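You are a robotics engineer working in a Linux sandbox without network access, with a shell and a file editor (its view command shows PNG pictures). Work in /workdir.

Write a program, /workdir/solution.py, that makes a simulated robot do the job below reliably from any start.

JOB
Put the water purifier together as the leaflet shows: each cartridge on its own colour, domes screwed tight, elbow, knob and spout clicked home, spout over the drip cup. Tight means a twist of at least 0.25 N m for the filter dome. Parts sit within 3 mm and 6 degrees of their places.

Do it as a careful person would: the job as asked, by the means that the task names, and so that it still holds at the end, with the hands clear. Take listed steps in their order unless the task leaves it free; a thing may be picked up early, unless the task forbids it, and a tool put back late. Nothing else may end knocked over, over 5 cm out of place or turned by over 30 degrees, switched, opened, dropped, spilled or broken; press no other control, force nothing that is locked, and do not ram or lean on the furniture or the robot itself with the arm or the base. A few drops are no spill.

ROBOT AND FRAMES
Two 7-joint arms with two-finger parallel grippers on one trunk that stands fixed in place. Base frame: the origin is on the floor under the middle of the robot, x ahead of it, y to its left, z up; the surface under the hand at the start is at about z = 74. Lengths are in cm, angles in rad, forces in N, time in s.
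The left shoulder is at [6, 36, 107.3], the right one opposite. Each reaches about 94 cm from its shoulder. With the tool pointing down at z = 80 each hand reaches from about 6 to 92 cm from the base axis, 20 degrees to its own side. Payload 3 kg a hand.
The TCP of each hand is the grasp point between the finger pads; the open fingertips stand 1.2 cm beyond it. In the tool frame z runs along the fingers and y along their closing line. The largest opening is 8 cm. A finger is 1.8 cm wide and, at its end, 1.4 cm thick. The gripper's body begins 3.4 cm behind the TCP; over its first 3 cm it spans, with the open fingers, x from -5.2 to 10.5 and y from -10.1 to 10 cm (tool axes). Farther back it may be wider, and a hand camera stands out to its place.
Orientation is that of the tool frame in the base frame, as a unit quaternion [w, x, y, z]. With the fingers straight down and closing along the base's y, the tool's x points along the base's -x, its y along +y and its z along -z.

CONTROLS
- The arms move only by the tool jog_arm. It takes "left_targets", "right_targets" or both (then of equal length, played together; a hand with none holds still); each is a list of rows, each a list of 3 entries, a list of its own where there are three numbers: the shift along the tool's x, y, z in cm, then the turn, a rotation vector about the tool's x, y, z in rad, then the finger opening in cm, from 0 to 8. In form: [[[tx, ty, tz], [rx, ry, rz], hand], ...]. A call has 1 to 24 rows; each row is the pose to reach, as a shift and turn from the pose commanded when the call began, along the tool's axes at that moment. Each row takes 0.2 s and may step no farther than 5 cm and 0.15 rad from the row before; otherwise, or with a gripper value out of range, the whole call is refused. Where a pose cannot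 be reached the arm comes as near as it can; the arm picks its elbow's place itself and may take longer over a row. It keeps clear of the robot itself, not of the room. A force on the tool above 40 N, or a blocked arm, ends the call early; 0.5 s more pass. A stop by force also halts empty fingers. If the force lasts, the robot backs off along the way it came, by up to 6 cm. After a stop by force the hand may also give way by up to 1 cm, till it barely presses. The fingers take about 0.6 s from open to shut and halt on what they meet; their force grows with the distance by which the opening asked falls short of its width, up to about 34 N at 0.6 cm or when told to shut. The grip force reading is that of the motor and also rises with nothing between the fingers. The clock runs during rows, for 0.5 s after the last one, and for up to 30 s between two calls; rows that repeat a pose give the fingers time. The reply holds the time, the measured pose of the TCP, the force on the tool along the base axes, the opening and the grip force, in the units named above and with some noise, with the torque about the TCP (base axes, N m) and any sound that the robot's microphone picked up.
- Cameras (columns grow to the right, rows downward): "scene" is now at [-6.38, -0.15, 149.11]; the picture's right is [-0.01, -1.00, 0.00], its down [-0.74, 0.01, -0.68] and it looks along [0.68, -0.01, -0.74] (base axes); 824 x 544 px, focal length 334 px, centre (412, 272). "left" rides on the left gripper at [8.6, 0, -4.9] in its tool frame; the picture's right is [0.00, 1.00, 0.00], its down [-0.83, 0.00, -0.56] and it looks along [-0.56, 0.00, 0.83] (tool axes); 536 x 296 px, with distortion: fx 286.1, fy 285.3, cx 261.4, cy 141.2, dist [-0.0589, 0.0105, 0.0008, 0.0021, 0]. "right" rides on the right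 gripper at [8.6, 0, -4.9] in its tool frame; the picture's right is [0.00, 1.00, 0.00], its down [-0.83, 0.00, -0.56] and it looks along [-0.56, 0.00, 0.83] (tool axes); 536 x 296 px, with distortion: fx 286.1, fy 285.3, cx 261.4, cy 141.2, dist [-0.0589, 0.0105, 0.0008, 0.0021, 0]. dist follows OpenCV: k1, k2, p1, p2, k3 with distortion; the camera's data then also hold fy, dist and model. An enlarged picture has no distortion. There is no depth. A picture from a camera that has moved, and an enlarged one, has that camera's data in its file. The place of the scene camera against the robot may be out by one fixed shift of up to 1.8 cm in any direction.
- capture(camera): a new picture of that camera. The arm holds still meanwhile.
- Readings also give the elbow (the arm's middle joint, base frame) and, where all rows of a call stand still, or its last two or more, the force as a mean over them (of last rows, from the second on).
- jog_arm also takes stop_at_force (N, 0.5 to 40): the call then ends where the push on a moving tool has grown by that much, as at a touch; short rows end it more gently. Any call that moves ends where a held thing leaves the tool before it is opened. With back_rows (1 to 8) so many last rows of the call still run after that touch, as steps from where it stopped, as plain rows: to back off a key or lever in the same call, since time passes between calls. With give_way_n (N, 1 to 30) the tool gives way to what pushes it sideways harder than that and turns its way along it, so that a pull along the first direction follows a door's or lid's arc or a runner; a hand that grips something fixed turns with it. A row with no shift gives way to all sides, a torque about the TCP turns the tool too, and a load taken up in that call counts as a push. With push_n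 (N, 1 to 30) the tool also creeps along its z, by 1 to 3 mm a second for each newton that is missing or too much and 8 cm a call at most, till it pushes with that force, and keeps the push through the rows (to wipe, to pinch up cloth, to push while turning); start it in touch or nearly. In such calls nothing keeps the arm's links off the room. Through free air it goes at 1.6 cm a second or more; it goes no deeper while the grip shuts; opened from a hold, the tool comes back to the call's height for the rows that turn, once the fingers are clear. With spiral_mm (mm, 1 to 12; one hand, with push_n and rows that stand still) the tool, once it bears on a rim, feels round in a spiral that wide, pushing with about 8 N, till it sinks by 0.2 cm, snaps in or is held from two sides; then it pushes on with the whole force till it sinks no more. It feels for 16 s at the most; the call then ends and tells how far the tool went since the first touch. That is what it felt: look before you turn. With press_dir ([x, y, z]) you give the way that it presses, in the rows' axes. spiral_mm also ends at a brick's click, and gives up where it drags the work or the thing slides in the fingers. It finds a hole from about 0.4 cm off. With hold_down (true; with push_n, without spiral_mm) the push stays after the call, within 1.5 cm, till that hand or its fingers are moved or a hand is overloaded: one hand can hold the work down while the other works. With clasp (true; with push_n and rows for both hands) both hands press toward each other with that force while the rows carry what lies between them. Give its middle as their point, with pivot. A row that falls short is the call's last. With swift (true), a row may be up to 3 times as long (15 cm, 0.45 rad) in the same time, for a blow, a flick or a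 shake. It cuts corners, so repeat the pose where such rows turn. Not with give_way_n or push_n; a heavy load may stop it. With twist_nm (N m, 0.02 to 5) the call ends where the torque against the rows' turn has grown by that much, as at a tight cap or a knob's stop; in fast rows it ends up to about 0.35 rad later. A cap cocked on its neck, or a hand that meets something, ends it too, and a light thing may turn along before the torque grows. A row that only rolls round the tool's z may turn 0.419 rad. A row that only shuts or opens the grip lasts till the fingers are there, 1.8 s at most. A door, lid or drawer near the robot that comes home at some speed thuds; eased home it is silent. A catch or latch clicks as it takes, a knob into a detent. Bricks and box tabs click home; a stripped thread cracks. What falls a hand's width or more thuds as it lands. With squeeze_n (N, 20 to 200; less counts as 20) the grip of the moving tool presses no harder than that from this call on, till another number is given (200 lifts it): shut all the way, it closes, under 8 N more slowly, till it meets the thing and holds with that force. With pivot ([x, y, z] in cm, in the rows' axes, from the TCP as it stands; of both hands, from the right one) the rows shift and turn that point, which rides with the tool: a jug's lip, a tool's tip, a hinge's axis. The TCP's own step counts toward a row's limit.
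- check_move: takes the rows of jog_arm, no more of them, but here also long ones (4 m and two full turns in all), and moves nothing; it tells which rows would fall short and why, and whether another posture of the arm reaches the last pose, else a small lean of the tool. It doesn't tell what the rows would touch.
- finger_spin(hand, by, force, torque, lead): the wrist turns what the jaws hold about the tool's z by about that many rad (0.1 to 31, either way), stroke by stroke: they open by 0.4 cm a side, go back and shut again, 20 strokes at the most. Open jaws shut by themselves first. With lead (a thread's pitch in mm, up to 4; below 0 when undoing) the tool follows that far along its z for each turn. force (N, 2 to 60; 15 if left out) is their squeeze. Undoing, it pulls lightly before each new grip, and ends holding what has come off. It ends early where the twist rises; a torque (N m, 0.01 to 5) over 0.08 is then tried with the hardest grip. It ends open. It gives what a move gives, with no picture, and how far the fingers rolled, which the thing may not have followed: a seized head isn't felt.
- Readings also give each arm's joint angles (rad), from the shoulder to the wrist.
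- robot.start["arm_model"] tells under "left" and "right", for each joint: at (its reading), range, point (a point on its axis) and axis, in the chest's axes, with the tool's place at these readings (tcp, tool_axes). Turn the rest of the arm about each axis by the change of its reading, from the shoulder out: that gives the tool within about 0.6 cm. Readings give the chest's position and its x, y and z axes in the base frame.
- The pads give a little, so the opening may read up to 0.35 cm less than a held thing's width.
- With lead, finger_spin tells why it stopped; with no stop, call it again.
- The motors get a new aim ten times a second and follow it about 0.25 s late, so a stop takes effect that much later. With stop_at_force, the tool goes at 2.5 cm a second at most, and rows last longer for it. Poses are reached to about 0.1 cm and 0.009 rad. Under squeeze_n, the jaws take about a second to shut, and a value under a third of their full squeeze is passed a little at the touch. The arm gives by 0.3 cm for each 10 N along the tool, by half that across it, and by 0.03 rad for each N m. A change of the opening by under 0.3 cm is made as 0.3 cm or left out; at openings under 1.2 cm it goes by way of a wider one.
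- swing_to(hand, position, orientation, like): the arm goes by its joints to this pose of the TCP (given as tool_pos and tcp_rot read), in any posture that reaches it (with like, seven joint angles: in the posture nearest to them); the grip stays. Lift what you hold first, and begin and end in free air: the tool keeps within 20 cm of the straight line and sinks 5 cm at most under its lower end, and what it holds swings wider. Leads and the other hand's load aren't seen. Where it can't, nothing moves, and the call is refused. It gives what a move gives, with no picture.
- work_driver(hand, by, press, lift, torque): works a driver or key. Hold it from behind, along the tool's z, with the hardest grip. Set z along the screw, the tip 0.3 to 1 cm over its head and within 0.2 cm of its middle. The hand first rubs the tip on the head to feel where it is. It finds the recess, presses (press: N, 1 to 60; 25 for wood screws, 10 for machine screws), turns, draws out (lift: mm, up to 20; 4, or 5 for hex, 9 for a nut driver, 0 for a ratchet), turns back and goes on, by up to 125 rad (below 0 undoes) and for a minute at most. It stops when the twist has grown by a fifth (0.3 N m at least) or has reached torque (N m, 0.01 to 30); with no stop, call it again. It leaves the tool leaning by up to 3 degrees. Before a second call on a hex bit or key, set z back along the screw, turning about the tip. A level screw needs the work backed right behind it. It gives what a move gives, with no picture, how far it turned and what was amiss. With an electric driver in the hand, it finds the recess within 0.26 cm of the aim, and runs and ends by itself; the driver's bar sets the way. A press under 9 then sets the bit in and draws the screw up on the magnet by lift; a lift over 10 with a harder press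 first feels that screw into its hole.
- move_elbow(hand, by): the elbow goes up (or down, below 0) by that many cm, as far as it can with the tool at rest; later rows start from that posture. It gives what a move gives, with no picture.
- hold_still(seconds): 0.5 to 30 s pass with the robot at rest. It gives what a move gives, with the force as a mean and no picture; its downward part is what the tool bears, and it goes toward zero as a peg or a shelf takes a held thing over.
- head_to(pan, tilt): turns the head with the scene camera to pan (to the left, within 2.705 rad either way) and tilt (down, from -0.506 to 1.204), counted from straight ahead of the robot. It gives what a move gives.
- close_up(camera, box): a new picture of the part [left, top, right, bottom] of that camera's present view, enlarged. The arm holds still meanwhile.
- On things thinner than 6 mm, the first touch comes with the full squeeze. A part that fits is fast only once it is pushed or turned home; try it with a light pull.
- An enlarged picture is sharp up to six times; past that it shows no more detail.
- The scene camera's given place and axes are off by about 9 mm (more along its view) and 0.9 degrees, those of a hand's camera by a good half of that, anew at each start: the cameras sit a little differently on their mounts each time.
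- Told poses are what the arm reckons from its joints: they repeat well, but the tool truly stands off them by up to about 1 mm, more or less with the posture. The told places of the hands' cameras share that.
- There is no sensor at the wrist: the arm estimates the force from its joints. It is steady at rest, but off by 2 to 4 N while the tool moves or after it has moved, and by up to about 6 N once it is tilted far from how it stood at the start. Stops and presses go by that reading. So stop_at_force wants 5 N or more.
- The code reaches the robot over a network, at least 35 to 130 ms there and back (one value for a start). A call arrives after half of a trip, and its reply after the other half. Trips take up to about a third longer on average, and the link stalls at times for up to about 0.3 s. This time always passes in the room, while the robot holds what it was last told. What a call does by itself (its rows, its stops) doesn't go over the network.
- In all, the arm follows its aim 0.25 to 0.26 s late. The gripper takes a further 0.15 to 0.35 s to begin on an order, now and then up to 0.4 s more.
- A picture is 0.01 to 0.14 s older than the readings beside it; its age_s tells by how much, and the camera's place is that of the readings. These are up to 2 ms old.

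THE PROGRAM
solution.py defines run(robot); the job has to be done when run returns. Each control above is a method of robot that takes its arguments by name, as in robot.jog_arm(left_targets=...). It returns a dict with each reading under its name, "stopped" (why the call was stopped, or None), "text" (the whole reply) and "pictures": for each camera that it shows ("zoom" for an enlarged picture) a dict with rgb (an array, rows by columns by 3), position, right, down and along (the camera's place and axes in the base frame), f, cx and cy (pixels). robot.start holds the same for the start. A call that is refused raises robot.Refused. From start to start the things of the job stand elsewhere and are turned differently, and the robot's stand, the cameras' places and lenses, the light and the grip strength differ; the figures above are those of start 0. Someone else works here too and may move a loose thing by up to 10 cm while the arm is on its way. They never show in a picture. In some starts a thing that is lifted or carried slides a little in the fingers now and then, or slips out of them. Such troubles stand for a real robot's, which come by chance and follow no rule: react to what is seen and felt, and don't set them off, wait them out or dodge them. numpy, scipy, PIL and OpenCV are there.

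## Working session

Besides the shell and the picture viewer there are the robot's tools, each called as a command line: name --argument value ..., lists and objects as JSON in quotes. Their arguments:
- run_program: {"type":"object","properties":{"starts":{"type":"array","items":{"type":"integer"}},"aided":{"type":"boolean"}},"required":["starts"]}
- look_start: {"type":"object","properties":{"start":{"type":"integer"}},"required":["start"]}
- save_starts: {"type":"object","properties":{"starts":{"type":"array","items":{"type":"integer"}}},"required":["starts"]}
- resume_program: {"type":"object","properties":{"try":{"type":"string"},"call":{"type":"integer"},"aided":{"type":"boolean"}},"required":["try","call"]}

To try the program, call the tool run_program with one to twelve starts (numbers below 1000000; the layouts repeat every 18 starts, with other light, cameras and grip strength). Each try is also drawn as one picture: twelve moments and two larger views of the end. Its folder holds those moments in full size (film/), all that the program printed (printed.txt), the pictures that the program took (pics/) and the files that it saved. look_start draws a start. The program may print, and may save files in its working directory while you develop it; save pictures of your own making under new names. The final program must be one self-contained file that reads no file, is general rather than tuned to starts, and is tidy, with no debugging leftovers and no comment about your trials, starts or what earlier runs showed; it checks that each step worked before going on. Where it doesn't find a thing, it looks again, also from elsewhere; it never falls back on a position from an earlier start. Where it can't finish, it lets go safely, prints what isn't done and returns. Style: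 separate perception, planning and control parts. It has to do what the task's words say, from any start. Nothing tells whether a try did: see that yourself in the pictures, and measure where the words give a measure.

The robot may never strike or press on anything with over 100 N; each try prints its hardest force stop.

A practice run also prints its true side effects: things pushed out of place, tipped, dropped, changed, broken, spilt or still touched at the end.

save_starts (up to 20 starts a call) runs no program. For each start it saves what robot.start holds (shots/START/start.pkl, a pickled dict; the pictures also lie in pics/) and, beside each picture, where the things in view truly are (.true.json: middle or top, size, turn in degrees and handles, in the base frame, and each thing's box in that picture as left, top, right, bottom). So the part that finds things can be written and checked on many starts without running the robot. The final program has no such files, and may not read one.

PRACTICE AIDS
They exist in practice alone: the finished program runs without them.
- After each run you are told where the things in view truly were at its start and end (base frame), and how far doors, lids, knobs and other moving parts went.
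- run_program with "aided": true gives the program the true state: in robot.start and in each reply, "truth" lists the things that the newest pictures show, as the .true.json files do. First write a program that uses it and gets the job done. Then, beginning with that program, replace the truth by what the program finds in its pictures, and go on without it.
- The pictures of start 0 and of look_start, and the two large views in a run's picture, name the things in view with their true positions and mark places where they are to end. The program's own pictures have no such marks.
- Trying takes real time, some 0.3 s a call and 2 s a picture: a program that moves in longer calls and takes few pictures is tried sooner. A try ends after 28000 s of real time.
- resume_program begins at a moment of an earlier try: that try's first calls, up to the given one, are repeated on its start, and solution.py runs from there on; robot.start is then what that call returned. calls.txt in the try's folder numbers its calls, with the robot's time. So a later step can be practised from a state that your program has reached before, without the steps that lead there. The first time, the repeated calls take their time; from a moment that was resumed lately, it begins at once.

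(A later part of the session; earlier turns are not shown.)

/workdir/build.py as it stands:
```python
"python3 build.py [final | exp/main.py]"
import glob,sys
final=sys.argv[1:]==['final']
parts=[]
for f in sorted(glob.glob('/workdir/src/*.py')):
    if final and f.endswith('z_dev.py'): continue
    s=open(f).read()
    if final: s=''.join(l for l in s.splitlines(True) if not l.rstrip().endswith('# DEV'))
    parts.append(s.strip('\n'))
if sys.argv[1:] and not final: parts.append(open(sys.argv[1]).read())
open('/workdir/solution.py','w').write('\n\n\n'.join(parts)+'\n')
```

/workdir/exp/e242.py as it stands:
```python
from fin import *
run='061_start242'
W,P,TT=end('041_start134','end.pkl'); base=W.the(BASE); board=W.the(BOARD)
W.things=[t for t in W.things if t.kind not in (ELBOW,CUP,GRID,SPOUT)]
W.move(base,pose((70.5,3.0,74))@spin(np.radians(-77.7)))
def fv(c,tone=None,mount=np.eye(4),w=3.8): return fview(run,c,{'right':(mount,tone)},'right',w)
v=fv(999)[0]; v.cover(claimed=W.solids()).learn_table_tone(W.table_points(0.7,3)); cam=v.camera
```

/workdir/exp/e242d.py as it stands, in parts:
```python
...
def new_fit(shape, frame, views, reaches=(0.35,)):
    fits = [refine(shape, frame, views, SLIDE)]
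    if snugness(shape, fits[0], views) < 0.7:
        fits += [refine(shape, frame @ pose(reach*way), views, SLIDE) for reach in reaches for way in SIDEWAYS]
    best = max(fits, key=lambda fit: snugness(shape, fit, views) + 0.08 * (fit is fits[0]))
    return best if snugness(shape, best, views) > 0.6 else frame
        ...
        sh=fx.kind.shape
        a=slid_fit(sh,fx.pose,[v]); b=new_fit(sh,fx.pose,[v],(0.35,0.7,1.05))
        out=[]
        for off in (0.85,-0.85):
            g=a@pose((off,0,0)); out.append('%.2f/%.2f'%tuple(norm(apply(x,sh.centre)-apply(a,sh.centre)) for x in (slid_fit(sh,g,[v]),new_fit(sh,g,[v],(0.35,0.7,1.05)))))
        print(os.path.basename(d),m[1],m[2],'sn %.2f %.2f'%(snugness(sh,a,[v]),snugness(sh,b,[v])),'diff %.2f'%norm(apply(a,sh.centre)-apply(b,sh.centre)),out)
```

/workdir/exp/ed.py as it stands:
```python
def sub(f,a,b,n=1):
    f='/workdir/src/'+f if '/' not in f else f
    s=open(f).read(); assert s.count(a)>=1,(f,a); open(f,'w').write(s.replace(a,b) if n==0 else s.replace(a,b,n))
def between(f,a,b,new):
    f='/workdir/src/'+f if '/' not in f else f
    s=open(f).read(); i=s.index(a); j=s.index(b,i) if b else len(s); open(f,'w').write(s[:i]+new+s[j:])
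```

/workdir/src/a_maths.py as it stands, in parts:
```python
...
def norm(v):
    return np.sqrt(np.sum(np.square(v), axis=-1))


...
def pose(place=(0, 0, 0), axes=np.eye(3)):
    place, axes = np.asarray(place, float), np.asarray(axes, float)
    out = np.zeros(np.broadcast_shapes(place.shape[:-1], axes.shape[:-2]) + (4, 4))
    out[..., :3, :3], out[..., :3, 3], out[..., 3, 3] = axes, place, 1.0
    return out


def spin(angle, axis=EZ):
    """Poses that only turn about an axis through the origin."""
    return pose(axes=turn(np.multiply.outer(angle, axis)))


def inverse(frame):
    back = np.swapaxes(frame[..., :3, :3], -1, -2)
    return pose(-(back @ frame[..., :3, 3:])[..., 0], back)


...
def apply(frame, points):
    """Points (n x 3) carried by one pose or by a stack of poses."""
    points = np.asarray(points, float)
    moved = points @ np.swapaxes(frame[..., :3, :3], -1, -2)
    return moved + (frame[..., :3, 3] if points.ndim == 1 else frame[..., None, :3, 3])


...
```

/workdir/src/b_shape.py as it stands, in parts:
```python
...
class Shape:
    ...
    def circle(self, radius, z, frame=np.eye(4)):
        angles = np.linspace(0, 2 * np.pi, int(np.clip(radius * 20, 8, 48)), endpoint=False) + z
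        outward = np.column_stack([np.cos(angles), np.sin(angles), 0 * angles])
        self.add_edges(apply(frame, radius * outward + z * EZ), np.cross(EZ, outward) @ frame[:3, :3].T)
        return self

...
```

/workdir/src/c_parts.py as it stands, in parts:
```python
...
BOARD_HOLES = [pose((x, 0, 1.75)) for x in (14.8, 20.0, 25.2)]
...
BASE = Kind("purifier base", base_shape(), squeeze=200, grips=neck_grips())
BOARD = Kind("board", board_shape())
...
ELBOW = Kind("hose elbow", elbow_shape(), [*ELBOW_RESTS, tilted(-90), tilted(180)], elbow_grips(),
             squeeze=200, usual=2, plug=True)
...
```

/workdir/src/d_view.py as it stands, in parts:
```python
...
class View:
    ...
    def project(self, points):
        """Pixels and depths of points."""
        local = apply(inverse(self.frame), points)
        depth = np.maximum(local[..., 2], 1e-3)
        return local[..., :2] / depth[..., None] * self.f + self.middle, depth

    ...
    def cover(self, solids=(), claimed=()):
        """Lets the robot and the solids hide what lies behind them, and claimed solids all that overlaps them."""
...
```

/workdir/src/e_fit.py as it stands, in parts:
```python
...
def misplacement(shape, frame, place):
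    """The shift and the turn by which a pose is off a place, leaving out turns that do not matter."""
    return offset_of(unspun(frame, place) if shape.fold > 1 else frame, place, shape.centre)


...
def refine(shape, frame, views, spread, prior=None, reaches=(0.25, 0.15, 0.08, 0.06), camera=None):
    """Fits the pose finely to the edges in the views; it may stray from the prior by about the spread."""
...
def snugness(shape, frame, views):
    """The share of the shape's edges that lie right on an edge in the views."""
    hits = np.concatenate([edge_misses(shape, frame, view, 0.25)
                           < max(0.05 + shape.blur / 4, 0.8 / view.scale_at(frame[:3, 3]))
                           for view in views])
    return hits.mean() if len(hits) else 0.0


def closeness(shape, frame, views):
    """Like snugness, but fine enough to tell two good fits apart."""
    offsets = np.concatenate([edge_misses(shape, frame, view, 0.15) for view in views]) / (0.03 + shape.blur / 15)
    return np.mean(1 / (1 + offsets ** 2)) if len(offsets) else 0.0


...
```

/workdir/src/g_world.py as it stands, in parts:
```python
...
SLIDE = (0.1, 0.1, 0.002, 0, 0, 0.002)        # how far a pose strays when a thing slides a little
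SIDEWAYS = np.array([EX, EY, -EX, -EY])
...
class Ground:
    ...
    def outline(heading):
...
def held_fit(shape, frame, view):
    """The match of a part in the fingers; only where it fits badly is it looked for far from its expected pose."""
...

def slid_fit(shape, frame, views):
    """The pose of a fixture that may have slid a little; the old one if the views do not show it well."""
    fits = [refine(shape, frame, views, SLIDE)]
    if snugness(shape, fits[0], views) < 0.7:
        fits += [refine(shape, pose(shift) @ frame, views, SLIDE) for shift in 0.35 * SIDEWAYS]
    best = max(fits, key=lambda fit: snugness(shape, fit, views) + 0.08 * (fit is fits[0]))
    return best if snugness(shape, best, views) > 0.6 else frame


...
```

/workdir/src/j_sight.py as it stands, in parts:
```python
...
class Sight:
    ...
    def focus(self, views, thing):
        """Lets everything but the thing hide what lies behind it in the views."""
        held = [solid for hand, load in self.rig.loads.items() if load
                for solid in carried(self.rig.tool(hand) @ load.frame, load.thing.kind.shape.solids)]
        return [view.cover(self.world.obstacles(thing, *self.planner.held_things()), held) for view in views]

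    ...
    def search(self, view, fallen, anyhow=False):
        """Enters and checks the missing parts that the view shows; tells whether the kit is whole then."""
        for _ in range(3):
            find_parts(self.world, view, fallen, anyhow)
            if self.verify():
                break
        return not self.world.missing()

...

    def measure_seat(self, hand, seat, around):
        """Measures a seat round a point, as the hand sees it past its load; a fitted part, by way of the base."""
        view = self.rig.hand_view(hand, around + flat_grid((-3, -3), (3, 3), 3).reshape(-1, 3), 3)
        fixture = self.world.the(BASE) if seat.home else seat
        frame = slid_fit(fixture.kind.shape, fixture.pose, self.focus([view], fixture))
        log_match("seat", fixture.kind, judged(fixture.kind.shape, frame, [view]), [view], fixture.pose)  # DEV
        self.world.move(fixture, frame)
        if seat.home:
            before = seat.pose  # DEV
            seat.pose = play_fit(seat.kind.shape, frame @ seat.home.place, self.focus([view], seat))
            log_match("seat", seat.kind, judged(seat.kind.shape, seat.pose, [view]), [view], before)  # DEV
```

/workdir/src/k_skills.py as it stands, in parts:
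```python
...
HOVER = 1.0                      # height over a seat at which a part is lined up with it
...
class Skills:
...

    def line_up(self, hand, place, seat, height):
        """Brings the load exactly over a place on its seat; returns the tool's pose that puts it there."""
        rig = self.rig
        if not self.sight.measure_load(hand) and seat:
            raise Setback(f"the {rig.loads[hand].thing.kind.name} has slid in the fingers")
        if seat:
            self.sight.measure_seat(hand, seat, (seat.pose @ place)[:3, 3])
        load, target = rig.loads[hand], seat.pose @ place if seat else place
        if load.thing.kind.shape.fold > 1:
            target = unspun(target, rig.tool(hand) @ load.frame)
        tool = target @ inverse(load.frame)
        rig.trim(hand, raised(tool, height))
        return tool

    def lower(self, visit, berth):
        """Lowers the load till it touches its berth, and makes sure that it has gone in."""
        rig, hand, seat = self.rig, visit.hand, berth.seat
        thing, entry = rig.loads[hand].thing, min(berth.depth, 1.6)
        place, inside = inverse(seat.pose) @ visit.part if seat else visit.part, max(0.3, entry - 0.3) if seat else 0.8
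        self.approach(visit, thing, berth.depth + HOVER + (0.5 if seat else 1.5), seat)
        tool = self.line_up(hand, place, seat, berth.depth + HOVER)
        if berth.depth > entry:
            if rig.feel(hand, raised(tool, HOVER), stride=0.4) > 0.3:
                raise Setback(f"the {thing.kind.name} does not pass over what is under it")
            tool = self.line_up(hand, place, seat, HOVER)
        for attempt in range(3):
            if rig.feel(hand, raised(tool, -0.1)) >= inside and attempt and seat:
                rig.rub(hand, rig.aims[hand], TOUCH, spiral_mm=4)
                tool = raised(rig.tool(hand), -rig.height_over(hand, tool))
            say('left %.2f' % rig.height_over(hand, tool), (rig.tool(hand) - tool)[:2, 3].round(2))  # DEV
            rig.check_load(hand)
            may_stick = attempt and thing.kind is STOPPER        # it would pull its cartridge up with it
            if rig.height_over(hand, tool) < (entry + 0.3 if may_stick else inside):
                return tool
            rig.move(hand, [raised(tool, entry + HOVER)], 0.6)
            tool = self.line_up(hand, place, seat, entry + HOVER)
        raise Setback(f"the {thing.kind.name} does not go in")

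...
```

```bash
cd /workdir; cat > exp/e242f.py <<'EOF'
from e242 import *
ims=[]
for c in (1080,1099,1104):
    v,tool=fv(c,cam.table_tone,w=3.8); v.told=inverse(tool)@v.told
    G=[g for g in ELBOW.grips if g.final]
    ms=[held_fit(ELBOW.shape,inverse(g.frame),v) for g in G]
    i=int(np.argmax([closeness(ELBOW.shape,m.pose,[v])-0.3*norm(misplacement(ELBOW.shape,m.pose,inverse(g.frame))) for m,g in zip(ms,G)])); m=ms[i]
    print(c,i,'mis',(misplacement(ELBOW.shape,m.pose,inverse(G[i].frame))*[1,1,1,57,57,57]).round(2),'sn %.2f cl %.2f'%(snugness(ELBOW.shape,m.pose,[v]),closeness(ELBOW.shape,m.pose,[v])))
    res=[]
    for a in np.radians(np.arange(-10,10.1,2)):
        f=refine(ELBOW.shape,m.pose@spin(a),[v],(0.1,0.1,0.1,0.0001,0.05,0.0001)); res.append(closeness(ELBOW.shape,f,[v]))
    print(np.round(res,2))
    im=cv2.resize(v.rgb[...,::-1],None,fx=2,fy=2); im=cv2.convertScaleAbs(im,alpha=1.8)
    ed=ELBOW.shape.outline(apply(inverse(m.pose),v.eye)); uv=v.project(apply(m.pose,ed[:,:3]))[0]
    for u in uv: cv2.circle(im,tuple(np.round(u*2).astype(int)),1,(0,255,0),-1)
    ims.append(im[200:,200:900])
cv2.imwrite('/workdir/pics/e.png',np.vstack(ims))
EOF
cd exp; python3 e242f.py; cd ..; sed -n '/def press/,/def /p;/def rub/,/def /p;/def feel/,/def /p' src/i_rig.py
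```

```text
1080 8 mis [-0.55  0.03 -0.09 -0.54 -5.61  0.21] sn 0.97 cl 0.75
[0.7  0.72 0.72 0.73 0.75 0.77 0.78 0.8  0.79 0.78 0.72]
1099 8 mis [-0.55  0.02 -0.12 -0.72 -6.03  0.32] sn 0.86 cl 0.73
[0.75 0.72 0.73 0.73 0.73 0.73 0.74 0.76 0.76 0.75 0.7 ]
1104 8 mis [-0.5   0.01 -0.16 -0.68 -6.07  0.32] sn 0.88 cl 0.74
[0.76 0.75 0.77 0.76 0.76 0.76 0.77 0.78 0.79 0.78 0.72]
    def feel(self, hand, tool, force=TOUCH, stride=0.2):
        """Lowers the tool to a pose unless it meets so much force; returns how high above that pose it ends."""
        self.lead(hand, [tool], stride, stop_at_force=force)
        return self.height_over(hand, tool)

    def press(self, hand, tool, force):
    def press(self, hand, tool, force):
        """Pushes down toward a pose with that force, and eases off again."""
        self.feel(hand, raised(tool, -force * GIVE), force, CREEPING)
        slack = self.height_over(hand, self.aims[hand])
        if slack > 0.1:
            self.lead(hand, [raised(self.aims[hand], slack)], 0.4)

    def rub(self, hand, tool, force, **options):
    def rub(self, hand, tool, force, **options):
        """Leads the tool to a pose while it bears down with that force."""
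        self.lead(hand, [tool], 0.4, push_n=force, press_dir=(-self.aims[hand][2, :3]).tolist(), **options)

    def roll(self, hand, angle, lead=0.0, **options):
```

View /workdir/pics/e.png

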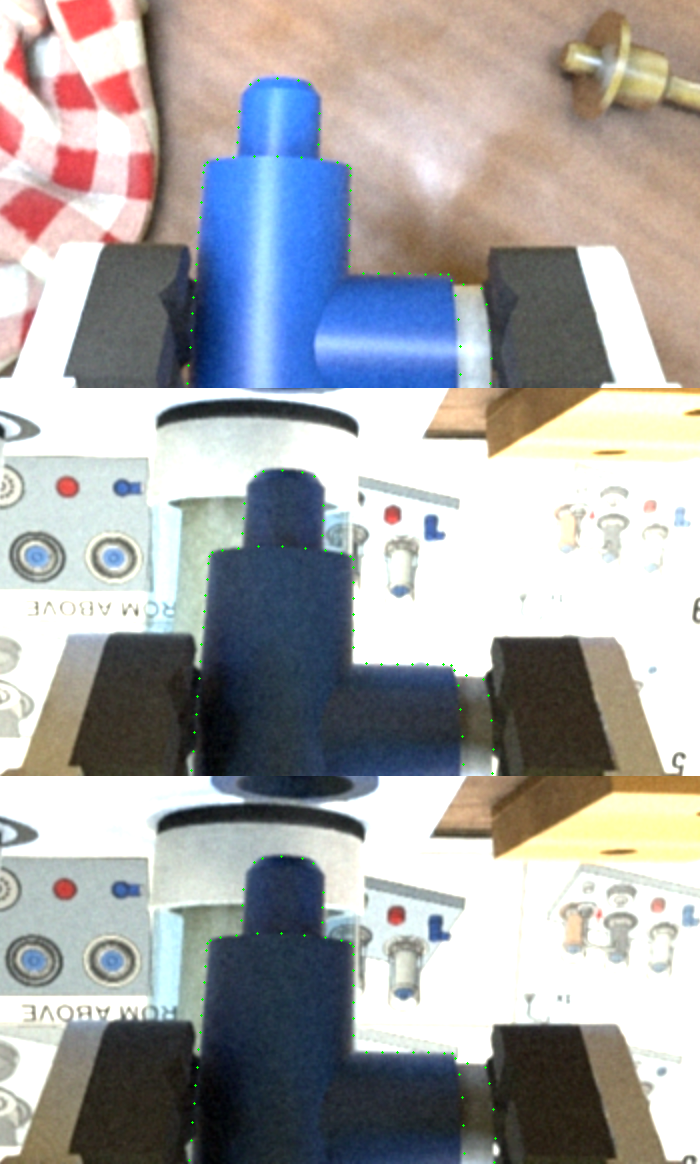

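```bash
cd /workdir; for f in runs/0[345]*/log.txt; do grep -H "check #[0-9]* hose elbow" $f | sed 's/runs.//; s/.log.txt:/ /' | awk '{printf "%s ", $1; for(i=NF-5;i<=NF;i++) printf "%s ", $i}'; grep "PLAN hose elbow | hose elbow.*goal" $f | tail -1 | sed 's/.*elbow//'; done | grep .; echo; for f in runs/0[345]*/log.txt; do grep -H "check #[0-9]* spout" $f | awk '{printf "%s ", $NF}'; done
```

```text
034_start55 [-0.01, 0.04, 0.0, 0.09, -0.03, -0.08]  1.9 left grip 19 lean 0  goal clock 1489.0
034_start70 [-0.0, -0.02, -0.04, -0.21, -0.03, 0.38]  1.6 left grip 19 lean 0  goal clock 1665.5
035_start72 [0.05, 0.01, -0.09, 0.14, 0.05, -0.55]  1.8 right grip 19 lean 1 carry goal clock 1253.1
035_start76 [-0.03, 0.02, -0.01, -0.05, 0.04, 0.91]  1.9 right grip 19 lean 2 carry goal clock 1456.4
035_start83 [0.02, -0.02, -0.15, -0.08, 0.03, 0.33]  1.8 right grip 19 lean 0 carry goal clock 1182.0
035_start87 [0.0, -0.01, -0.02, -0.05, -0.18, -0.43]  2.3 left grip 19 lean 1 carry goal clock 1288.7
036_start91 [-0.03, 0.02, -0.02, 0.1, 0.03, 0.47]  1.9 left grip 19 lean 0 carry goal clock 1550.5
036_start92 [0.02, -0.01, -0.14, -0.19, 0.16, 0.17]  1.8 right grip 19 lean 0 carry goal clock 1200.4
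036_start93 [0.0, -0.05, -0.06, -0.23, 0.3, -0.13]  2.0 right grip 19 lean 0 carry goal clock 1282.7
036_start98 [0.01, 0.01, -0.05, 0.04, 0.06, -0.43]  2.1 right grip 19 lean 0 carry goal clock 1259.0
037_start84 [-0.04, 0.03, 0.0, 0.17, 0.05, -0.31]  1.9 left grip 19 lean 0 carry goal clock 1543.9
037_start85 [-0.01, 0.01, -0.01, 0.11, 1.14, -0.04]  1.7 right grip 19 lean 0 carry goal clock 1331.4
037_start86 [-0.01, -0.02, 0.03, 0.22, -0.0, -0.15]  6.2 right grip 22 lean 38 carry goal clock 1358.5
037_start88 [0.04, 0.01, 0.01, -0.1, -0.1, 0.27]  1.6 left grip 19 lean 0 carry goal clock 1335.4
037_start89 [0.01, -0.02, -0.03, -0.09, -0.13, -0.27]  2.4 left grip 19 lean 1 carry goal clock 2185.7
037_start99 [-0.09, 0.07, 0.02, -0.21, 0.19, -0.46]  1.8 left grip 19 lean 0 carry goal clock 1532.2
040_start109 [-0.02, 0.15, 0.03, 0.09, -0.07, -0.28]  1.9 left grip 19 lean 0 carry goal clock 1477.4
040_start113 [0.02, 0.01, 0.01, 0.02, -0.32, -0.26]  2.3 left grip 19 lean 2 carry goal clock 1352.9
040_start114 [-0.0, -0.05, -0.11, -0.01, 0.11, 0.61]  1.9 right grip 19 lean 0 carry goal clock 1123.9
040_start115 [-0.01, -0.07, -0.06, 0.11, 0.06, 0.13]  1.9 right grip 19 lean 0 carry goal clock 1213.7
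040_start127 [-0.04, 0.0, 0.06, 0.18, -0.12, -0.29]  2.0 left grip 19 lean 0 carry goal clock 1478.1
040_start133 [0.01, -0.06, -0.06, 0.3, 0.99, -0.27]  2.0 right grip 19 lean 0 carry goal clock 1440.8
041_start109 [0.04, 0.07, -0.01, -0.09, 0.27, 0.07]  1.9 left grip 19 lean 0 carry goal clock 1531.5
041_start134 [0.03, -0.07, 0.09, 0.11, -0.01, -0.64]  2.1 right grip 19 lean 0 carry goal clock 1460.5
041_start135 [-0.0, 0.01, -0.04, 0.21, 0.09, -0.26]  1.8 left grip 19 lean 0 carry goal clock 1409.5
041_start136 [0.03, -0.09, -0.03, -0.13, -0.11, 0.25]  2.7 left grip 19 lean 0 carry goal clock 1340.5
041_start137 [-0.0, -0.1, -0.04, 0.1, -0.04, -0.39]  1.8 right grip 19 lean 2 carry goal clock 1125.1
041_start138 [-0.01, 0.05, -0.12, -0.31, 0.19, 0.05]  1.7 left grip 19 lean 1 carry goal clock 1402.6
042_start139 [-0.01, -0.01, -0.04, -0.06, 0.29, 0.36]  2.0 left grip 19 lean 1 carry goal clock 1315.7
042_start142 [-0.01, 0.01, -0.03, -0.05, -0.15, 0.22]  1.7 left grip 19 lean 0 carry goal clock 1299.1
042_start143 [-0.06, 0.02, 0.0, -0.14, 0.1, -0.42]  2.0 right grip 19 lean 1 carry goal clock 1687.4
042_start144 [0.01, 0.03, -0.05, -0.05, -0.01, -0.43]  1.8 right grip 19 lean 0 carry goal clock 1358.4
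050_start158 [-0.01, 0.0, -0.03, -0.01, -0.19, 0.89]  2.1 left grip 19 lean 0 carry goal clock 1417.6
050_start159 [0.39, 0.01, -0.03, -0.12, -0.11, 0.22] 050_start159 [0.01, 0.04, -0.03, 0.03, -0.65, 0.53]  2.0 right grip 19 lean 1 carry goal clock 1427.1
050_start160 [0.0, 0.02, -0.02, -0.0, 0.15, -0.58]  1.9 right grip 19 lean 1 carry goal clock 1653.3
050_start161 [-0.0, -0.02, -0.08, -0.0, 0.23, 0.58]  2.0 right grip 19 lean 0 carry goal clock 1408.1
050_start162 [-0.03, 0.01, -0.07, 0.15, 0.16, 0.11]  1.8 right grip 19 lean 0 carry goal clock 1351.2

-1.71] 0.86] 0.0] 0.59] 0.6] 0.08] -0.14] -0.78] -0.39] 0.41] -0.8] -0.33] -0.36] -0.09] -0.15] -0.25] 0.21] 0.23] -0.6] 0.25] 0.08] -0.07] -1.11] -0.05] -0.43] -1.0] -0.13] -0.69] 0.17] -0.03] -0.03] -0.65] -0.27] 0.73] 
```

```bash
cd /workdir; cp -r src exp/old/src_ctx17; ./exp/t <<'EOF'
from ed import sub
sub('g_world.py','''def slid_fit(shape, frame, views):
    """The pose of a fixture that may have slid a little; the old one if the views do not show it well."""
''','''def slid_fit(shape, frame, views, far):
    """The pose of a fixture that may have slid a little, or far; the old one if the views do not show it well."""
''')
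sub('g_world.py','''for shift in 0.35 * SIDEWAYS]
''','''for shift in 0.35 * SIDEWAYS]
    for reach in (0.35, 0.7, 1.05) if far else ():
        fits += [refine(shape, frame @ pose(shift), views, SLIDE) for shift in reach * SIDEWAYS]
''')
sub('j_sight.py','def measure_seat(self, hand, seat, around):','def measure_seat(self, hand, seat, around, missed=False):')
sub('j_sight.py','''        frame = slid_fit(fixture.kind.shape, fixture.pose, self.focus([view], fixture))
''','''        far = missed and fixture.kind is not BASE       # the edges of the wood tell little of a shift along them
        frame = slid_fit(fixture.kind.shape, fixture.pose, self.focus([view], fixture), far)
''')
sub('k_skills.py','def line_up(self, hand, place, seat, height):','def line_up(self, hand, place, seat, height, missed=False):')
sub('k_skills.py','(seat.pose @ place)[:3, 3])','(seat.pose @ place)[:3, 3], missed)')
sub('k_skills.py','tool = self.line_up(hand, place, seat, entry + HOVER)','tool = self.line_up(hand, place, seat, entry + HOVER, missed=True)')
EOF
python3 build.py; cd exp; sed -i 's/slid_fit(sh,fx.pose,\[v\]); b=new_fit(sh,fx.pose,\[v\],(0.35,0.7,1.05))/slid_fit(sh,fx.pose,[v],False); b=slid_fit(sh,fx.pose,[v],True)/; s/(slid_fit(sh,g,\[v\]),new_fit(sh,g,\[v\],(0.35,0.7,1.05)))/(slid_fit(sh,g,[v],False),slid_fit(sh,g,[v],True))/' e242d.py; python3 e242d.py > /tmp/o.txt; python3 - <<'EOF'
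import re,numpy as np
L=open('/tmp/o.txt').read().splitlines()
d=np.array([float(re.search(r'diff (\S+)',l)[1]) for l in L]); print(len(L),'changed',np.sort(d)[-12:])
o=np.array([[float(x) for x in re.findall(r'(\d\.\d\d)/(\d\.\d\d)',l)[i]] for l in L for i in (0,1)]); print((o<0.3).mean(0))
EOF
cat > e242c.py <<'EOF'
from e242 import *
import pickle
views=[fv(c,cam.table_tone,w=1.2)[0] for c in (1008,1014,1020)]
true=pickle.load(open('/tmp/b242.pkl','rb'))
e=lambda g:norm((g@BOARD_HOLES[0]-true@BOARD_HOLES[0])[:2,3])
for v in views:
    v.cover([],[]); print(['%.2f'%e(slid_fit(BOARD.shape,true@pose((*off,0)),[v],True)) for off in [(0,0),(0.3,0),(0.5,0),(0.85,0.1),(-0.85,0),(1.2,0),(-1.2,0.1),(0,0.5),(0,0.85)]])
EOF
python3 e242c.py
```

```text
103 changed [0.   0.   0.   0.   0.   0.14 0.29 0.33 0.35 0.36 0.36 0.47]
[0.03398058 0.76213592]
['0.01', '0.03', '0.51', '0.04', '0.80', '0.04', '0.07', '0.02', '0.02']
['0.01', '0.02', '0.49', '0.10', '0.84', '0.07', '0.06', '0.04', '0.01']
['0.04', '0.05', '0.15', '0.15', '0.09', '0.03', '0.09', '0.06', '0.04']
```

```bash
cd /workdir; ./exp/t <<'EOF'
from ed import sub
sub('g_world.py','snugness(shape, fit, views) + 0.08 * (fit is fits[0]))','snugness(shape, fit, views) + (0.04 if far else 0.08) * (fit is fits[0]))')
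EOF
python3 build.py; cd exp; python3 e242d.py > /tmp/o.txt; python3 - <<'EOF'
import re,numpy as np
L=open('/tmp/o.txt').read().splitlines()
d=np.array([float(re.search(r'diff (\S+)',l)[1]) for l in L]); print(len(L),'changed',np.sort(d)[-16:])
o=np.array([[float(x) for x in re.findall(r'(\d\.\d\d)/(\d\.\d\d)',l)[i]] for l in L for i in (0,1)]); print((o<0.3).mean(0))
EOF
python3 e242c.py
```

```text
103 changed [0.33 0.34 0.35 0.35 0.35 0.36 0.36 0.37 0.37 0.38 0.39 0.41 0.47 1.03
 1.18 1.18]
[0.03398058 0.81067961]
['0.01', '0.03', '0.04', '0.04', '0.07', '0.04', '0.07', '0.02', '0.02']
['0.01', '0.02', '0.10', '0.10', '0.07', '0.07', '0.06', '0.04', '0.01']
['0.04', '0.05', '0.15', '0.15', '0.09', '0.03', '0.09', '0.06', '0.04']
```

```bash
cd /workdir; ./exp/t <<'EOF'
from ed import sub
sub('g_world.py','snugness(shape, fit, views) + (0.04 if far else 0.08) * (fit is fits[0]))','snugness(shape, fit, views) + 0.08 * (fit is fits[0]))')
EOF
grep -n "slid_fit\|measure_seat\|line_up" src/*.py; python3 build.py final; python3 exp/unused.py; diff solution.py exp/old/final_e.py; cp solution.py exp/old/final_f.py; python3 -c "import solution"
```

```text
src/g_world.py:382:def slid_fit(shape, frame, views, far):
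src/j_sight.py:279:        self.measure_seat(self.rig.busy_hand, base, np.array([*part.centre[:2], TABLE_Z + DECK]))
src/j_sight.py:302:    def measure_seat(self, hand, seat, around, missed=False):
src/j_sight.py:307:        frame = slid_fit(fixture.kind.shape, fixture.pose, self.focus([view], fixture), far)
src/k_skills.py:116:    def line_up(self, hand, place, seat, height, missed=False):
src/k_skills.py:122:            self.sight.measure_seat(hand, seat, (seat.pose @ place)[:3, 3], missed)
src/k_skills.py:136:        tool = self.line_up(hand, place, seat, berth.depth + HOVER)
src/k_skills.py:140:            tool = self.line_up(hand, place, seat, HOVER)
src/k_skills.py:151:            tool = self.line_up(hand, place, seat, entry + HOVER, missed=True)
3202 lines; 0 over 120; 0 over 130
1545,1546c1545,1546
< def slid_fit(shape, frame, views, far):
<     """The pose of a fixture that may have slid a little, or far; the old one if the views do not show it well."""
---
> def slid_fit(shape, frame, views):
>     """The pose of a fixture that may have slid a little; the old one if the views do not show it well."""
1550,1551d1549
<     for reach in (0.35, 0.7, 1.05) if far else ():
<         fits += [refine(shape, frame @ pose(shift), views, SLIDE) for shift in reach * SIDEWAYS]
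2771c2769
<     def measure_seat(self, hand, seat, around, missed=False):
---
>     def measure_seat(self, hand, seat, around):
2775,2776c2773
<         far = missed and fixture.kind is not BASE       # the edges of the wood tell little of a shift along them
<         frame = slid_fit(fixture.kind.shape, fixture.pose, self.focus([view], fixture), far)
---
>         frame = slid_fit(fixture.kind.shape, fixture.pose, self.focus([view], fixture))
2897c2894
<     def line_up(self, hand, place, seat, height, missed=False):
---
>     def line_up(self, hand, place, seat, height):
2903c2900
<             self.sight.measure_seat(hand, seat, (seat.pose @ place)[:3, 3], missed)
---
>             self.sight.measure_seat(hand, seat, (seat.pose @ place)[:3, 3])
2931c2928
<             tool = self.line_up(hand, place, seat, entry + HOVER, missed=True)
---
>             tool = self.line_up(hand, place, seat, entry + HOVER)
```

run_program --starts '[228,231,232,233,234,238]' --aided false

```text
start 228: the program ran to its end; ended at 2097 s after 1347 calls; force stops 0; side effects: none; picture: runs/062_start228/film.png
truly, at the start (base frame, cm): purifier base middle [59.7, -3.1, 77.1], turned -74.0 degrees; sealing ring middle [40.2, 5.2, 75.7], turned -77.0 degrees; sediment cartridge middle [45.7, 18.8, 78.2], turned 47.0 degrees; cartridge stopper middle [35.5, -1.0, 75.3], turned -77.0 degrees; sealing ring middle [41.9, -2.1, 75.7], turned -77.0 degrees; carbon cartridge middle [38.6, 26.0, 78.2], turned -137.0 degrees; cartridge stopper middle [38.8, -19.0, 75.2], turned 33.0 degrees; sealing ring middle [43.7, -9.4, 75.7], turned -77.0 degrees; mineral cartridge middle [35.5, -6.8, 78.2], turned -67.0 degrees; cartridge stopper middle [75.6, -35.7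, 75.3], turned 134.0 degrees; drip cup middle [64.6, -32.6, 74.9], turned -156.0 degrees; drip grid middle [57.8, -40.4, 75.1], turned 103.0 degrees; filter dome middle [63.7, -24.1, 80.2], turned -104.0 degrees; filter dome middle [73.0, -25.9, 76.7], turned 9.0 degrees; filter dome middle [82.8, -24.7, 76.7], turned -155.0 degrees; hose elbow middle [32.8, 14.2, 75.0], turned 56.0 degrees
truly, at the end (base frame, cm): purifier base middle [59.7, -3.1, 77.1], turned -75.0 degrees; sealing ring middle [61.3, 7.8, 77.0], turned -49.0 degrees; sediment cartridge middle [61.4, 7.7, 82.8], turned 48.0 degrees; carbon cartridge middle [64.0, -1.9, 82.8], turned 78.0 degrees; mineral cartridge middle [66.7, -11.5, 82.8], turned -161.0 degrees; drip cup middle [55.7, -8.3, 77.7], turned 6.0 degrees; drip grid middle [55.6, -8.3, 79.1], turned -150.0 degrees; filter dome middle [61.4, 7.8, 83.5], turned -79.0 degrees; filter dome middle [64.1, -1.9, 83.5], turned 85.0 degrees; filter dome middle [66.7, -11.5, 83.5], turned 106.0 degrees; hose elbow middle [51.3, 7.4, 79.3], turned -74.0 degrees; curved spout middle [56.9, -12.6, 83.2], turned -74.0 degrees; tap knob middle [53.4, -0.1, 78.2], turned -167.0 degrees
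Setback: the right hand was stopped on its way: stopped in row 5 (right hand): the held thing left the tool; the commanded pose is now the measured one.
Setback: the left hand did not get where it should (stopped in row 6 (left hand): the held thing left the tool; the commanded pose is now the measured one).
Setback: the right hand did not get where it should (stopped in row 4 (right hand): the held thing left the tool; the commanded pose is now the measured one).
Setback: the left hand did not get where it should (stopped in row 12 (left hand): the held thing left the tool; the commanded pose is now the measured one).
Setback: the left hand did not get where it should (stopped in row 7 (left hand): the held thing left the tool; the commanded pose is now the measured one).
Setback: the left hand was stopped on its way: stopped in row 14 (left hand): the held thing left the tool; the commanded pose is now the measured one.
Setback: the right hand did not get where it should (stopped in row 7 (right hand): the held thing left the tool; the commanded pose is now the measured one).
The purifier is put together.

start 231: the program ran to its end; ended at 998 s after 701 calls; force stops 0; side effects: none; picture: runs/062_start231/film.png
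truly, at the start (base frame, cm): purifier base middle [57.7, -25.3, 77.1], turned -97.0 degrees; sealing ring middle [38.2, -10.3, 75.7], turned -94.0 degrees; sediment cartridge middle [33.7, 0.0, 78.2], turned -7.0 degrees; sealing ring middle [37.7, -17.7, 75.7], turned -94.0 degrees; carbon cartridge middle [42.8, 3.5, 78.2], turned 79.0 degrees; cartridge stopper middle [42.2, -42.6, 75.2], turned 45.0 degrees; sealing ring middle [37.2, -25.2, 75.7], turned -94.0 degrees; mineral cartridge middle [47.6, 11.7, 78.2], turned -60.0 degrees; cartridge stopper middle [61.2, -48.7, 75.3], turned 155.0 degrees; drip cup middle [46.9, -51.9, 74.9], turned -88.0 degrees; drip grid middle [36.1, -59.4, 75.1], turned -92.0 degrees; filter dome middle [53.6, -61.6, 76.7], turned 90.0 degrees; filter dome middle [52.3, -44.9, 80.2], turned -95.0 degrees; filter dome middle [70.6, -56.2, 76.7], turned -98.0 degrees; hose elbow middle [75.2, 5.1, 75.0], turned -146.0 degrees; curved spout middle [64.7, 9.0, 75.6], turned -44.0 degrees
truly, at the end (base frame, cm): purifier base middle [48.7, 15.6, 77.6], turned -123.0 degrees; sealing ring middle [58.0, 21.4, 77.9], turned -164.0 degrees; sediment cartridge middle [57.7, 21.6, 83.7], turned -121.0 degrees; cartridge stopper middle [62.2, -41.3, 75.8], turned -18.0 degrees; sealing ring middle [52.4, 13.1, 77.9], turned -171.0 degrees; carbon cartridge middle [70.5, -34.2, 75.8], turned -43.0 degrees; sealing ring middle [46.9, 4.8, 77.9], turned -163.0 degrees; mineral cartridge middle [63.6, -37.0, 75.8], turned -17.0 degrees; drip cup middle [46.9, -51.9, 74.9], turned -88.0 degrees; drip grid middle [36.1, -59.4, 75.1], turned -92.0 degrees; filter dome middle [53.6, -61.6, 76.7], turned 90.0 degrees; filter dome middle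 [57.6, 21.7, 84.4], turned -90.0 degrees; filter dome middle [70.6, -56.2, 76.7], turned -98.0 degrees; hose elbow middle [79.0, 11.0, 75.0], turned -147.0 degrees; curved spout middle [55.3, 6.1, 75.4], turned 4.0 degrees; tap knob middle [30.3, -37.4, 75.0], turned -106.0 degrees
Setback: the fingers missed the hose elbow.
Setback: the filter dome is not home.
Setback: the right hand did not get where it should (None).
Setback: the right hand did not get where it should (None).
Setback: the right hand did not get where it should (None).
Setback: the filter dome slipped out of the fingers.
Setback: the right camera does not show the base well.
Setback: the right camera does not show the base well.
Setback: the right camera does not show the base well.
Not fitted: filter dome, filter dome, filter dome, knob, hose elbow, drip cup, drip grid, spout.

start 232: the program ran to its end; ended at 1505 s after 1026 calls; force stops 0; side effects: none; picture: runs/062_start232/film.png
truly, at the start (base frame, cm): purifier base middle [65.0, -16.1, 77.1], turned -88.0 degrees; sealing ring middle [47.9, -3.7, 75.7], turned -87.0 degrees; sediment cartridge middle [47.3, 5.0, 78.2], turned -24.0 degrees; cartridge stopper middle [44.1, -31.0, 75.3], turned -57.0 degrees; sealing ring middle [48.4, -11.2, 75.7], turned -87.0 degrees; carbon cartridge middle [80.8, -13.2, 78.2], turned 76.0 degrees; cartridge stopper middle [62.1, -51.6, 75.3], turned 148.0 degrees; sealing ring middle [48.8, -18.7, 75.7], turned -87.0 degrees; mineral cartridge middle [46.0, 11.5, 78.2], turned -12.0 degrees; cartridge stopper middle [81.2, -25.9, 75.3], turned -152.0 degrees; drip cup middle [47.1, -51.0, 74.9], turned -128.0 degrees; drip grid middle [69.8, -51.9, 75.1], turned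 -160.0 degrees; filter dome middle [64.4, -37.3, 76.7], turned 89.0 degrees; filter dome middle [76.4, -39.9, 76.7], turned -11.0 degrees; filter dome middle [89.8, -42.1, 76.7], turned -119.0 degrees; hose elbow middle [63.3, 1.4, 75.0], turned 28.0 degrees
truly, at the end (base frame, cm): purifier base middle [65.0, -16.1, 77.1], turned -88.0 degrees; sediment cartridge middle [69.2, -6.0, 82.8], turned -82.0 degrees; carbon cartridge middle [69.5, -16.0, 82.8], turned 94.0 degrees; mineral cartridge middle [69.8, -25.9, 82.8], turned -77.0 degrees; cartridge stopper middle [69.5, -16.0, 87.4], turned -130.0 degrees; drip cup middle [59.8, -20.2, 77.7], turned -28.0 degrees; drip grid middle [59.9, -20.2, 79.1], turned -58.0 degrees; filter dome middle [69.3, -5.9, 83.5], turned 127.0 degrees; filter dome middle [69.6, -15.9, 83.5], turned 71.0 degrees; filter dome middle [69.9, -25.9, 83.5], turned 143.0 degrees; hose elbow middle [59.4, -3.9, 79.3], turned -88.0 degrees; curved spout middle [60.1, -24.7, 83.2], turned -89.0 degrees; tap knob middle [59.7, -11.7, 78.2], turned -79.0 degrees
The purifier is put together.

start 233: the program ran to its end; ended at 1636 s after 1080 calls; force stops 0; side effects: none; picture: runs/062_start233/film.png
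truly, at the start (base frame, cm): purifier base middle [68.5, -20.9, 77.1], turned -93.0 degrees; sealing ring middle [50.9, -8.0, 75.7], turned -92.0 degrees; sediment cartridge middle [52.9, 2.3, 78.2], turned -173.0 degrees; cartridge stopper middle [43.3, -33.2, 75.3], turned 175.0 degrees; sealing ring middle [50.6, -15.5, 75.7], turned -92.0 degrees; carbon cartridge middle [86.3, 10.3, 78.2], turned -29.0 degrees; cartridge stopper middle [44.3, -8.2, 75.3], turned 26.0 degrees; sealing ring middle [50.3, -23.0, 75.7], turned -92.0 degrees; mineral cartridge middle [45.1, 2.9, 78.2], turned -42.0 degrees; cartridge stopper middle [40.7, -38.3, 75.3], turned 122.0 degrees; drip cup middle [59.9, -42.6, 74.9], turned 138.0 degrees; drip grid middle [45.5, -55.6, 75.1], turned 149.0 degrees; filter dome middle [77.8, -55.6, 76.7], turned -38.0 degrees; filter dome middle [71.8, -43.6, 76.7], turned 87.0 degrees; filter dome middle [68.8, -53.6, 76.7], turned -54.0 degrees; hose elbow middle [52.7, 9.7, 75.0], turned 103.0 degrees
truly, at the end (base frame, cm): purifier base middle [68.6, -21.0, 77.1], turned -93.0 degrees; sealing ring middle [73.7, -11.3, 77.0], turned -109.0 degrees; sediment cartridge middle [73.7, -11.3, 82.8], turned 140.0 degrees; sealing ring middle [72.5, -31.3, 77.0], turned -52.0 degrees; carbon cartridge middle [73.1, -21.3, 82.8], turned -119.0 degrees; sealing ring middle [73.2, -21.2, 77.0], turned -81.0 degrees; mineral cartridge middle [72.5, -31.3, 82.8], turned -104.0 degrees; drip cup middle [63.2, -24.7, 77.7], turned 101.0 degrees; drip grid middle [63.1, -24.7, 79.1], turned -109.0 degrees; filter dome middle [72.6, -31.2, 83.5], turned 91.0 degrees; filter dome middle [73.8, -11.3, 83.5], turned 146.0 degrees; filter dome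 middle [73.2, -21.2, 83.5], turned 101.0 degrees; hose elbow middle [64.2, -8.3, 79.3], turned -93.0 degrees; curved spout middle [62.9, -29.1, 83.2], turned -93.0 degrees; tap knob middle [63.7, -16.2, 78.2], turned -152.0 degrees
Setback: no clear way through the air.
The purifier is put together.

start 234: the program ran to its end; ended at 1681 s after 1118 calls; force stops 0; side effects: none; picture: runs/062_start234/film.png
truly, at the start (base frame, cm): purifier base middle [73.1, -6.0, 77.1], turned -80.0 degrees; sealing ring middle [49.5, -4.0, 75.7], turned -77.0 degrees; sediment cartridge middle [46.7, 11.9, 78.2], turned -172.0 degrees; cartridge stopper middle [60.4, -24.0, 75.2], turned 4.0 degrees; sealing ring middle [51.1, -11.4, 75.7], turned -77.0 degrees; carbon cartridge middle [72.1, 24.7, 78.2], turned 114.0 degrees; cartridge stopper middle [55.1, -41.7, 75.9], turned -144.0 degrees; sealing ring middle [52.8, -18.7, 75.7], turned -77.0 degrees; mineral cartridge middle [52.5, 19.3, 78.2], turned 111.0 degrees; drip cup middle [82.1, -41.0, 74.9], turned -83.0 degrees; drip grid middle [69.6, -38.9, 75.1], turned 124.0 degrees; filter dome middle [65.7, -29.4, 80.2], turned -81.0 degrees; filter dome middle [74.9, -26.2, 80.2], turned -86.0 degrees; filter dome middle [92.5, -29.8, 76.7], turned -101.0 degrees; hose elbow middle [63.4, 11.5, 75.0], turned 76.0 degrees; curved spout middle [60.4, 23.2, 75.3], turned -78.0 degrees
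truly, at the end (base frame, cm): purifier base middle [72.6, -6.2, 77.1], turned -81.0 degrees; sediment cartridge middle [75.5, 4.3, 82.8], turned 138.0 degrees; sealing ring middle [77.1, -5.5, 77.0], turned -85.0 degrees; carbon cartridge middle [77.0, -5.5, 82.8], turned -142.0 degrees; mineral cartridge middle [78.5, -15.4, 82.8], turned 58.0 degrees; drip cup middle [67.9, -11.0, 77.7], turned 12.0 degrees; drip grid middle [68.0, -11.0, 79.1], turned 143.0 degrees; filter dome middle [75.6, 4.4, 83.5], turned -42.0 degrees; filter dome middle [77.1, -5.5, 83.5], turned -126.0 degrees; filter dome middle [78.6, -15.4, 83.5], turned 120.0 degrees; hose elbow middle [65.5, 5.2, 79.3], turned -81.0 degrees; curved spout middle [68.6, -15.4, 83.2], turned -80.0 degrees; tap knob middle [66.7, -2.5, 78.2], turned 62.0 degrees
Setback: the left hand did not get where it should (stopped in row 7 (left hand): the held thing left the tool; the commanded pose is now the measured one).
Setback: the right hand did not get where it should (stopped in row 13 (right hand): the held thing left the tool; the commanded pose is now the measured one).
Setback: the right hand did not get where it should (stopped in row 5 (right hand): the held thing left the tool; the commanded pose is now the measured one).
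Setback: the drip cup slipped out of the fingers.
The purifier is put together.

start 238: the program ran to its end; ended at 1895 s after 1224 calls; force stops 0; side effects: none; picture: runs/062_start238/film.png
truly, at the start (base frame, cm): purifier base middle [62.6, -27.3, 77.1], turned -99.0 degrees; sealing ring middle [46.6, -9.5, 75.7], turned -97.0 degrees; sediment cartridge middle [65.2, 13.1, 78.2], turned 76.0 degrees; cartridge stopper middle [50.1, -32.5, 75.2], turned 115.0 degrees; sealing ring middle [45.7, -17.0, 75.7], turned -97.0 degrees; carbon cartridge middle [50.2, 13.9, 78.2], turned -83.0 degrees; cartridge stopper middle [36.8, -35.2, 75.3], turned -148.0 degrees; sealing ring middle [44.8, -24.4, 75.7], turned -97.0 degrees; mineral cartridge middle [46.2, -1.2, 78.2], turned -106.0 degrees; cartridge stopper middle [37.8, -26.8, 75.3], turned -106.0 degrees; drip cup middle [54.0, -54.8, 74.9], turned -87.0 degrees; drip grid middle [41.1, -58.1, 75.1], turned -94.0 degrees; filter dome middle [58.3, -60.1, 76.7], turned -81.0 degrees; filter dome middle [69.6, -58.6, 76.7], turned -13.0 degrees; filter dome middle [79.3, -47.6, 76.7], turned -124.0 degrees; hose elbow middle [61.4, 3.5, 75.0], turned 41.0 degrees
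truly, at the end (base frame, cm): purifier base middle [62.6, -27.2, 77.1], turned -99.0 degrees; sediment cartridge middle [68.6, -18.1, 82.8], turned -144.0 degrees; carbon cartridge middle [67.0, -27.9, 82.8], turned -168.0 degrees; mineral cartridge middle [65.5, -37.8, 82.8], turned -178.0 degrees; drip cup middle [56.9, -30.3, 77.7], turned -27.0 degrees; drip grid middle [56.9, -30.4, 79.1], turned -9.0 degrees; filter dome middle [65.6, -37.8, 83.5], turned 112.0 degrees; filter dome middle [68.6, -18.0, 83.5], turned 163.0 degrees; filter dome middle [67.1, -27.9, 83.5], turned 144.0 degrees; hose elbow middle [59.3, -14.2, 79.3], turned -98.0 degrees; curved spout middle [56.1, -34.8, 83.2], turned -98.0 degrees; tap knob middle [58.1, -22.0, 78.2], turned -129.0 degrees
Setback: the right hand did not get where it should (stopped in row 5 (right hand): the held thing left the tool; the commanded pose is now the measured one).
Setback: the white cartridge slipped out of the fingers.
Setback: the left hand was stopped on its way: stopped in row 8 (left hand): the held thing left the tool; the commanded pose is now the measured one.
Setback: the filter dome has moved.
Setback: the right hand did not get where it should (stopped in row 3 (right hand): the held thing left the tool; the commanded pose is now the measured one).
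The purifier is put together.
```

```bash
cd /workdir; awk '{print $1,$2,$4}' runs/062_start231/calls.txt | sed -n 380,701p | awk '{printf "%s:%s:%s ", $1,$2,substr($3,1,3)} END {print ""}'
```

```text
380:522.5:clo 381:522.8:clo 382:526.0:jog 383:526.1:clo 384:529.2:jog 385:529.3:clo 386:529.5:clo 387:530.4:jog 388:533.4:jog 389:534.8:jog 390:537.4:jog 391:539.2:jog 392:550.6:jog 393:550.7:clo 394:552.8:jog 395:552.9:clo 396:553.6:clo 397:563.6:swi 398:565.2:swi 399:566.2:swi 400:566.3:clo 401:569.4:jog 402:569.5:clo 403:571.7:jog 404:573.5:jog 405:574.9:jog 406:576.4:jog 407:578.4:jog 408:583.2:jog 409:584.8:swi 410:585.6:swi 411:586.5:jog 412:586.5:cap 413:586.6:clo 414:586.8:clo 415:586.9:clo 416:587.0:clo 417:587.1:clo 418:587.4:clo 419:587.5:clo 420:587.6:clo 421:587.7:clo 422:593.2:jog 423:593.3:clo 424:595.9:jog 425:596.0:clo 426:598.8:jog 427:599.1:clo 428:602.4:jog 429:602.5:clo 430:612.9:jog 431:613.0:clo 432:616.4:jog 433:616.5:clo 434:622.0:jog 435:626.0:jog 436:626.1:clo 437:627.8:jog 438:627.9:clo 439:630.4:jog 440:630.5:clo 441:634.8:jog 442:634.8:clo 443:637.0:jog 444:637.1:clo 445:640.4:jog 446:640.5:clo 447:643.7:jog 448:643.8:clo 449:647.8:jog 450:647.9:clo 451:650.5:jog 452:650.5:clo 453:655.8:jog 454:655.9:clo 455:657.4:jog 456:657.5:clo 457:658.1:clo 458:659.7:jog 459:659.8:clo 460:662.6:jog 461:662.7:clo 462:665.7:jog 463:667.1:jog 464:668.3:jog 465:670.5:jog 466:670.6:clo 467:670.8:clo 468:673.7:jog 469:673.8:clo 470:675.2:jog 471:675.4:clo 472:675.6:clo 473:676.7:jog 474:679.5:jog 475:683.9:jog 476:685.3:jog 477:687.1:jog 478:687.9:jog 479:689.4:jog 480:689.4:clo 481:691.2:jog 482:691.2:clo 483:691.4:clo 484:697.4:jog 485:697.5:clo 486:700.2:jog 487:700.3:clo 488:701.2:clo 489:706.4:jog 490:706.5:clo 491:708.1:jog 492:708.3:clo 493:710.5:jog 494:712.4:jog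 495:713.6:jog 496:715.6:jog 497:715.7:clo 498:716.0:clo 499:719.0:jog 500:719.1:clo 501:720.9:jog 502:721.0:clo 503:721.4:clo 504:722.2:jog 505:727.2:jog 506:728.6:jog 507:728.7:clo 508:729.0:clo 509:730.9:jog 510:732.7:jog 511:734.1:jog 512:735.6:jog 513:736.5:jog 514:738.2:jog 515:742.2:jog 516:743.7:jog 517:745.8:jog 518:746.6:jog 519:748.4:jog 520:752.1:jog 521:753.6:jog 522:755.8:jog 523:756.5:jog 524:758.5:jog 525:762.1:jog 526:763.5:jog 527:765.7:jog 528:766.5:jog 529:768.3:jog 530:772.3:jog 531:773.7:jog 532:775.9:jog 533:776.6:jog 534:778.4:jog 535:782.2:jog 536:783.4:jog 537:785.6:jog 538:786.4:jog 539:788.2:jog 540:792.6:jog 541:793.9:jog 542:796.1:jog 543:796.9:jog 544:798.9:jog 545:800.8:jog 546:802.0:jog 547:803.2:jog 548:804.0:jog 549:805.9:jog 550:806.6:jog 551:807.5:jog 552:808.3:jog 553:809.7:jog 554:811.1:jog 555:812.3:jog 556:813.2:jog 557:815.8:jog 558:815.9:clo 559:818.4:jog 560:818.5:clo 561:818.6:clo 562:819.8:jog 563:820.6:jog 564:821.4:jog 565:826.0:jog 566:826.1:cap 567:826.2:clo 568:826.3:clo 569:826.4:clo 570:826.5:clo 571:826.6:clo 572:826.7:clo 573:826.8:clo 574:826.9:clo 575:827.0:clo 576:832.5:jog 577:832.5:clo 578:835.3:jog 579:835.4:clo 580:838.1:jog 581:838.2:clo 582:840.9:jog 583:841.0:clo 584:845.7:jog 585:845.8:clo 586:848.3:jog 587:848.4:clo 588:849.3:clo 589:853.4:jog 590:853.5:clo 591:854.8:jog 592:854.9:clo 593:857.1:jog 594:859.0:jog 595:860.2:jog 596:861.2:jog 597:862.4:jog 598:864.1:jog 599:866.7:jog 600:869.9:jog 601:871.1:jog 602:872.0:jog 603:873.2:jog 604:874.2:jog 605:875.4:jog 606:877.0:jog 607:877.9:jog 608:878.7:jog 609:879.7:jog 610:881.0:jog 611:881.8:jog 612:882.6:jog 613:883.5:jog 614:885.3:swi 615:887.0:swi 616:888.2:swi 617:888.3:cap 618:888.4:clo 619:888.5:clo 620:888.6:clo 621:888.7:clo 622:888.8:clo 623:888.9:clo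 624:889.0:clo 625:889.1:clo 626:889.2:clo 627:893.6:jog 628:893.7:clo 629:897.8:jog 630:897.9:clo 631:903.0:jog 632:906.0:jog 633:906.1:clo 634:908.7:jog 635:908.8:clo 636:912.9:jog 637:913.0:clo 638:916.4:jog 639:916.5:clo 640:917.4:jog 641:918.2:jog 642:919.0:jog 643:923.2:jog 644:923.3:cap 645:923.4:clo 646:923.5:clo 647:923.6:clo 648:923.7:clo 649:923.8:clo 650:923.9:clo 651:924.0:clo 652:924.2:clo 653:924.3:clo 654:928.9:jog 655:930.6:swi 656:931.5:swi 657:931.6:clo 658:935.8:jog 659:935.8:clo 660:941.0:jog 661:944.0:jog 662:944.1:clo 663:946.6:jog 664:946.7:clo 665:950.9:jog 666:950.9:clo 667:954.3:jog 668:954.4:clo 669:955.3:jog 670:956.1:jog 671:956.9:jog 672:961.0:jog 673:961.1:cap 674:961.2:clo 675:961.3:clo 676:961.4:clo 677:961.5:clo 678:961.6:clo 679:961.7:clo 680:961.8:clo 681:961.9:clo 682:962.0:clo 683:966.2:jog 684:967.9:swi 685:968.8:swi 686:968.9:clo 687:973.0:jog 688:973.1:clo 689:978.2:jog 690:981.2:jog 691:981.3:clo 692:983.9:jog 693:983.9:clo 694:988.1:jog 695:988.2:clo 696:991.5:jog 697:991.6:clo 698:992.5:jog 699:993.3:jog 700:994.1:jog 701:998.3:jog 
```

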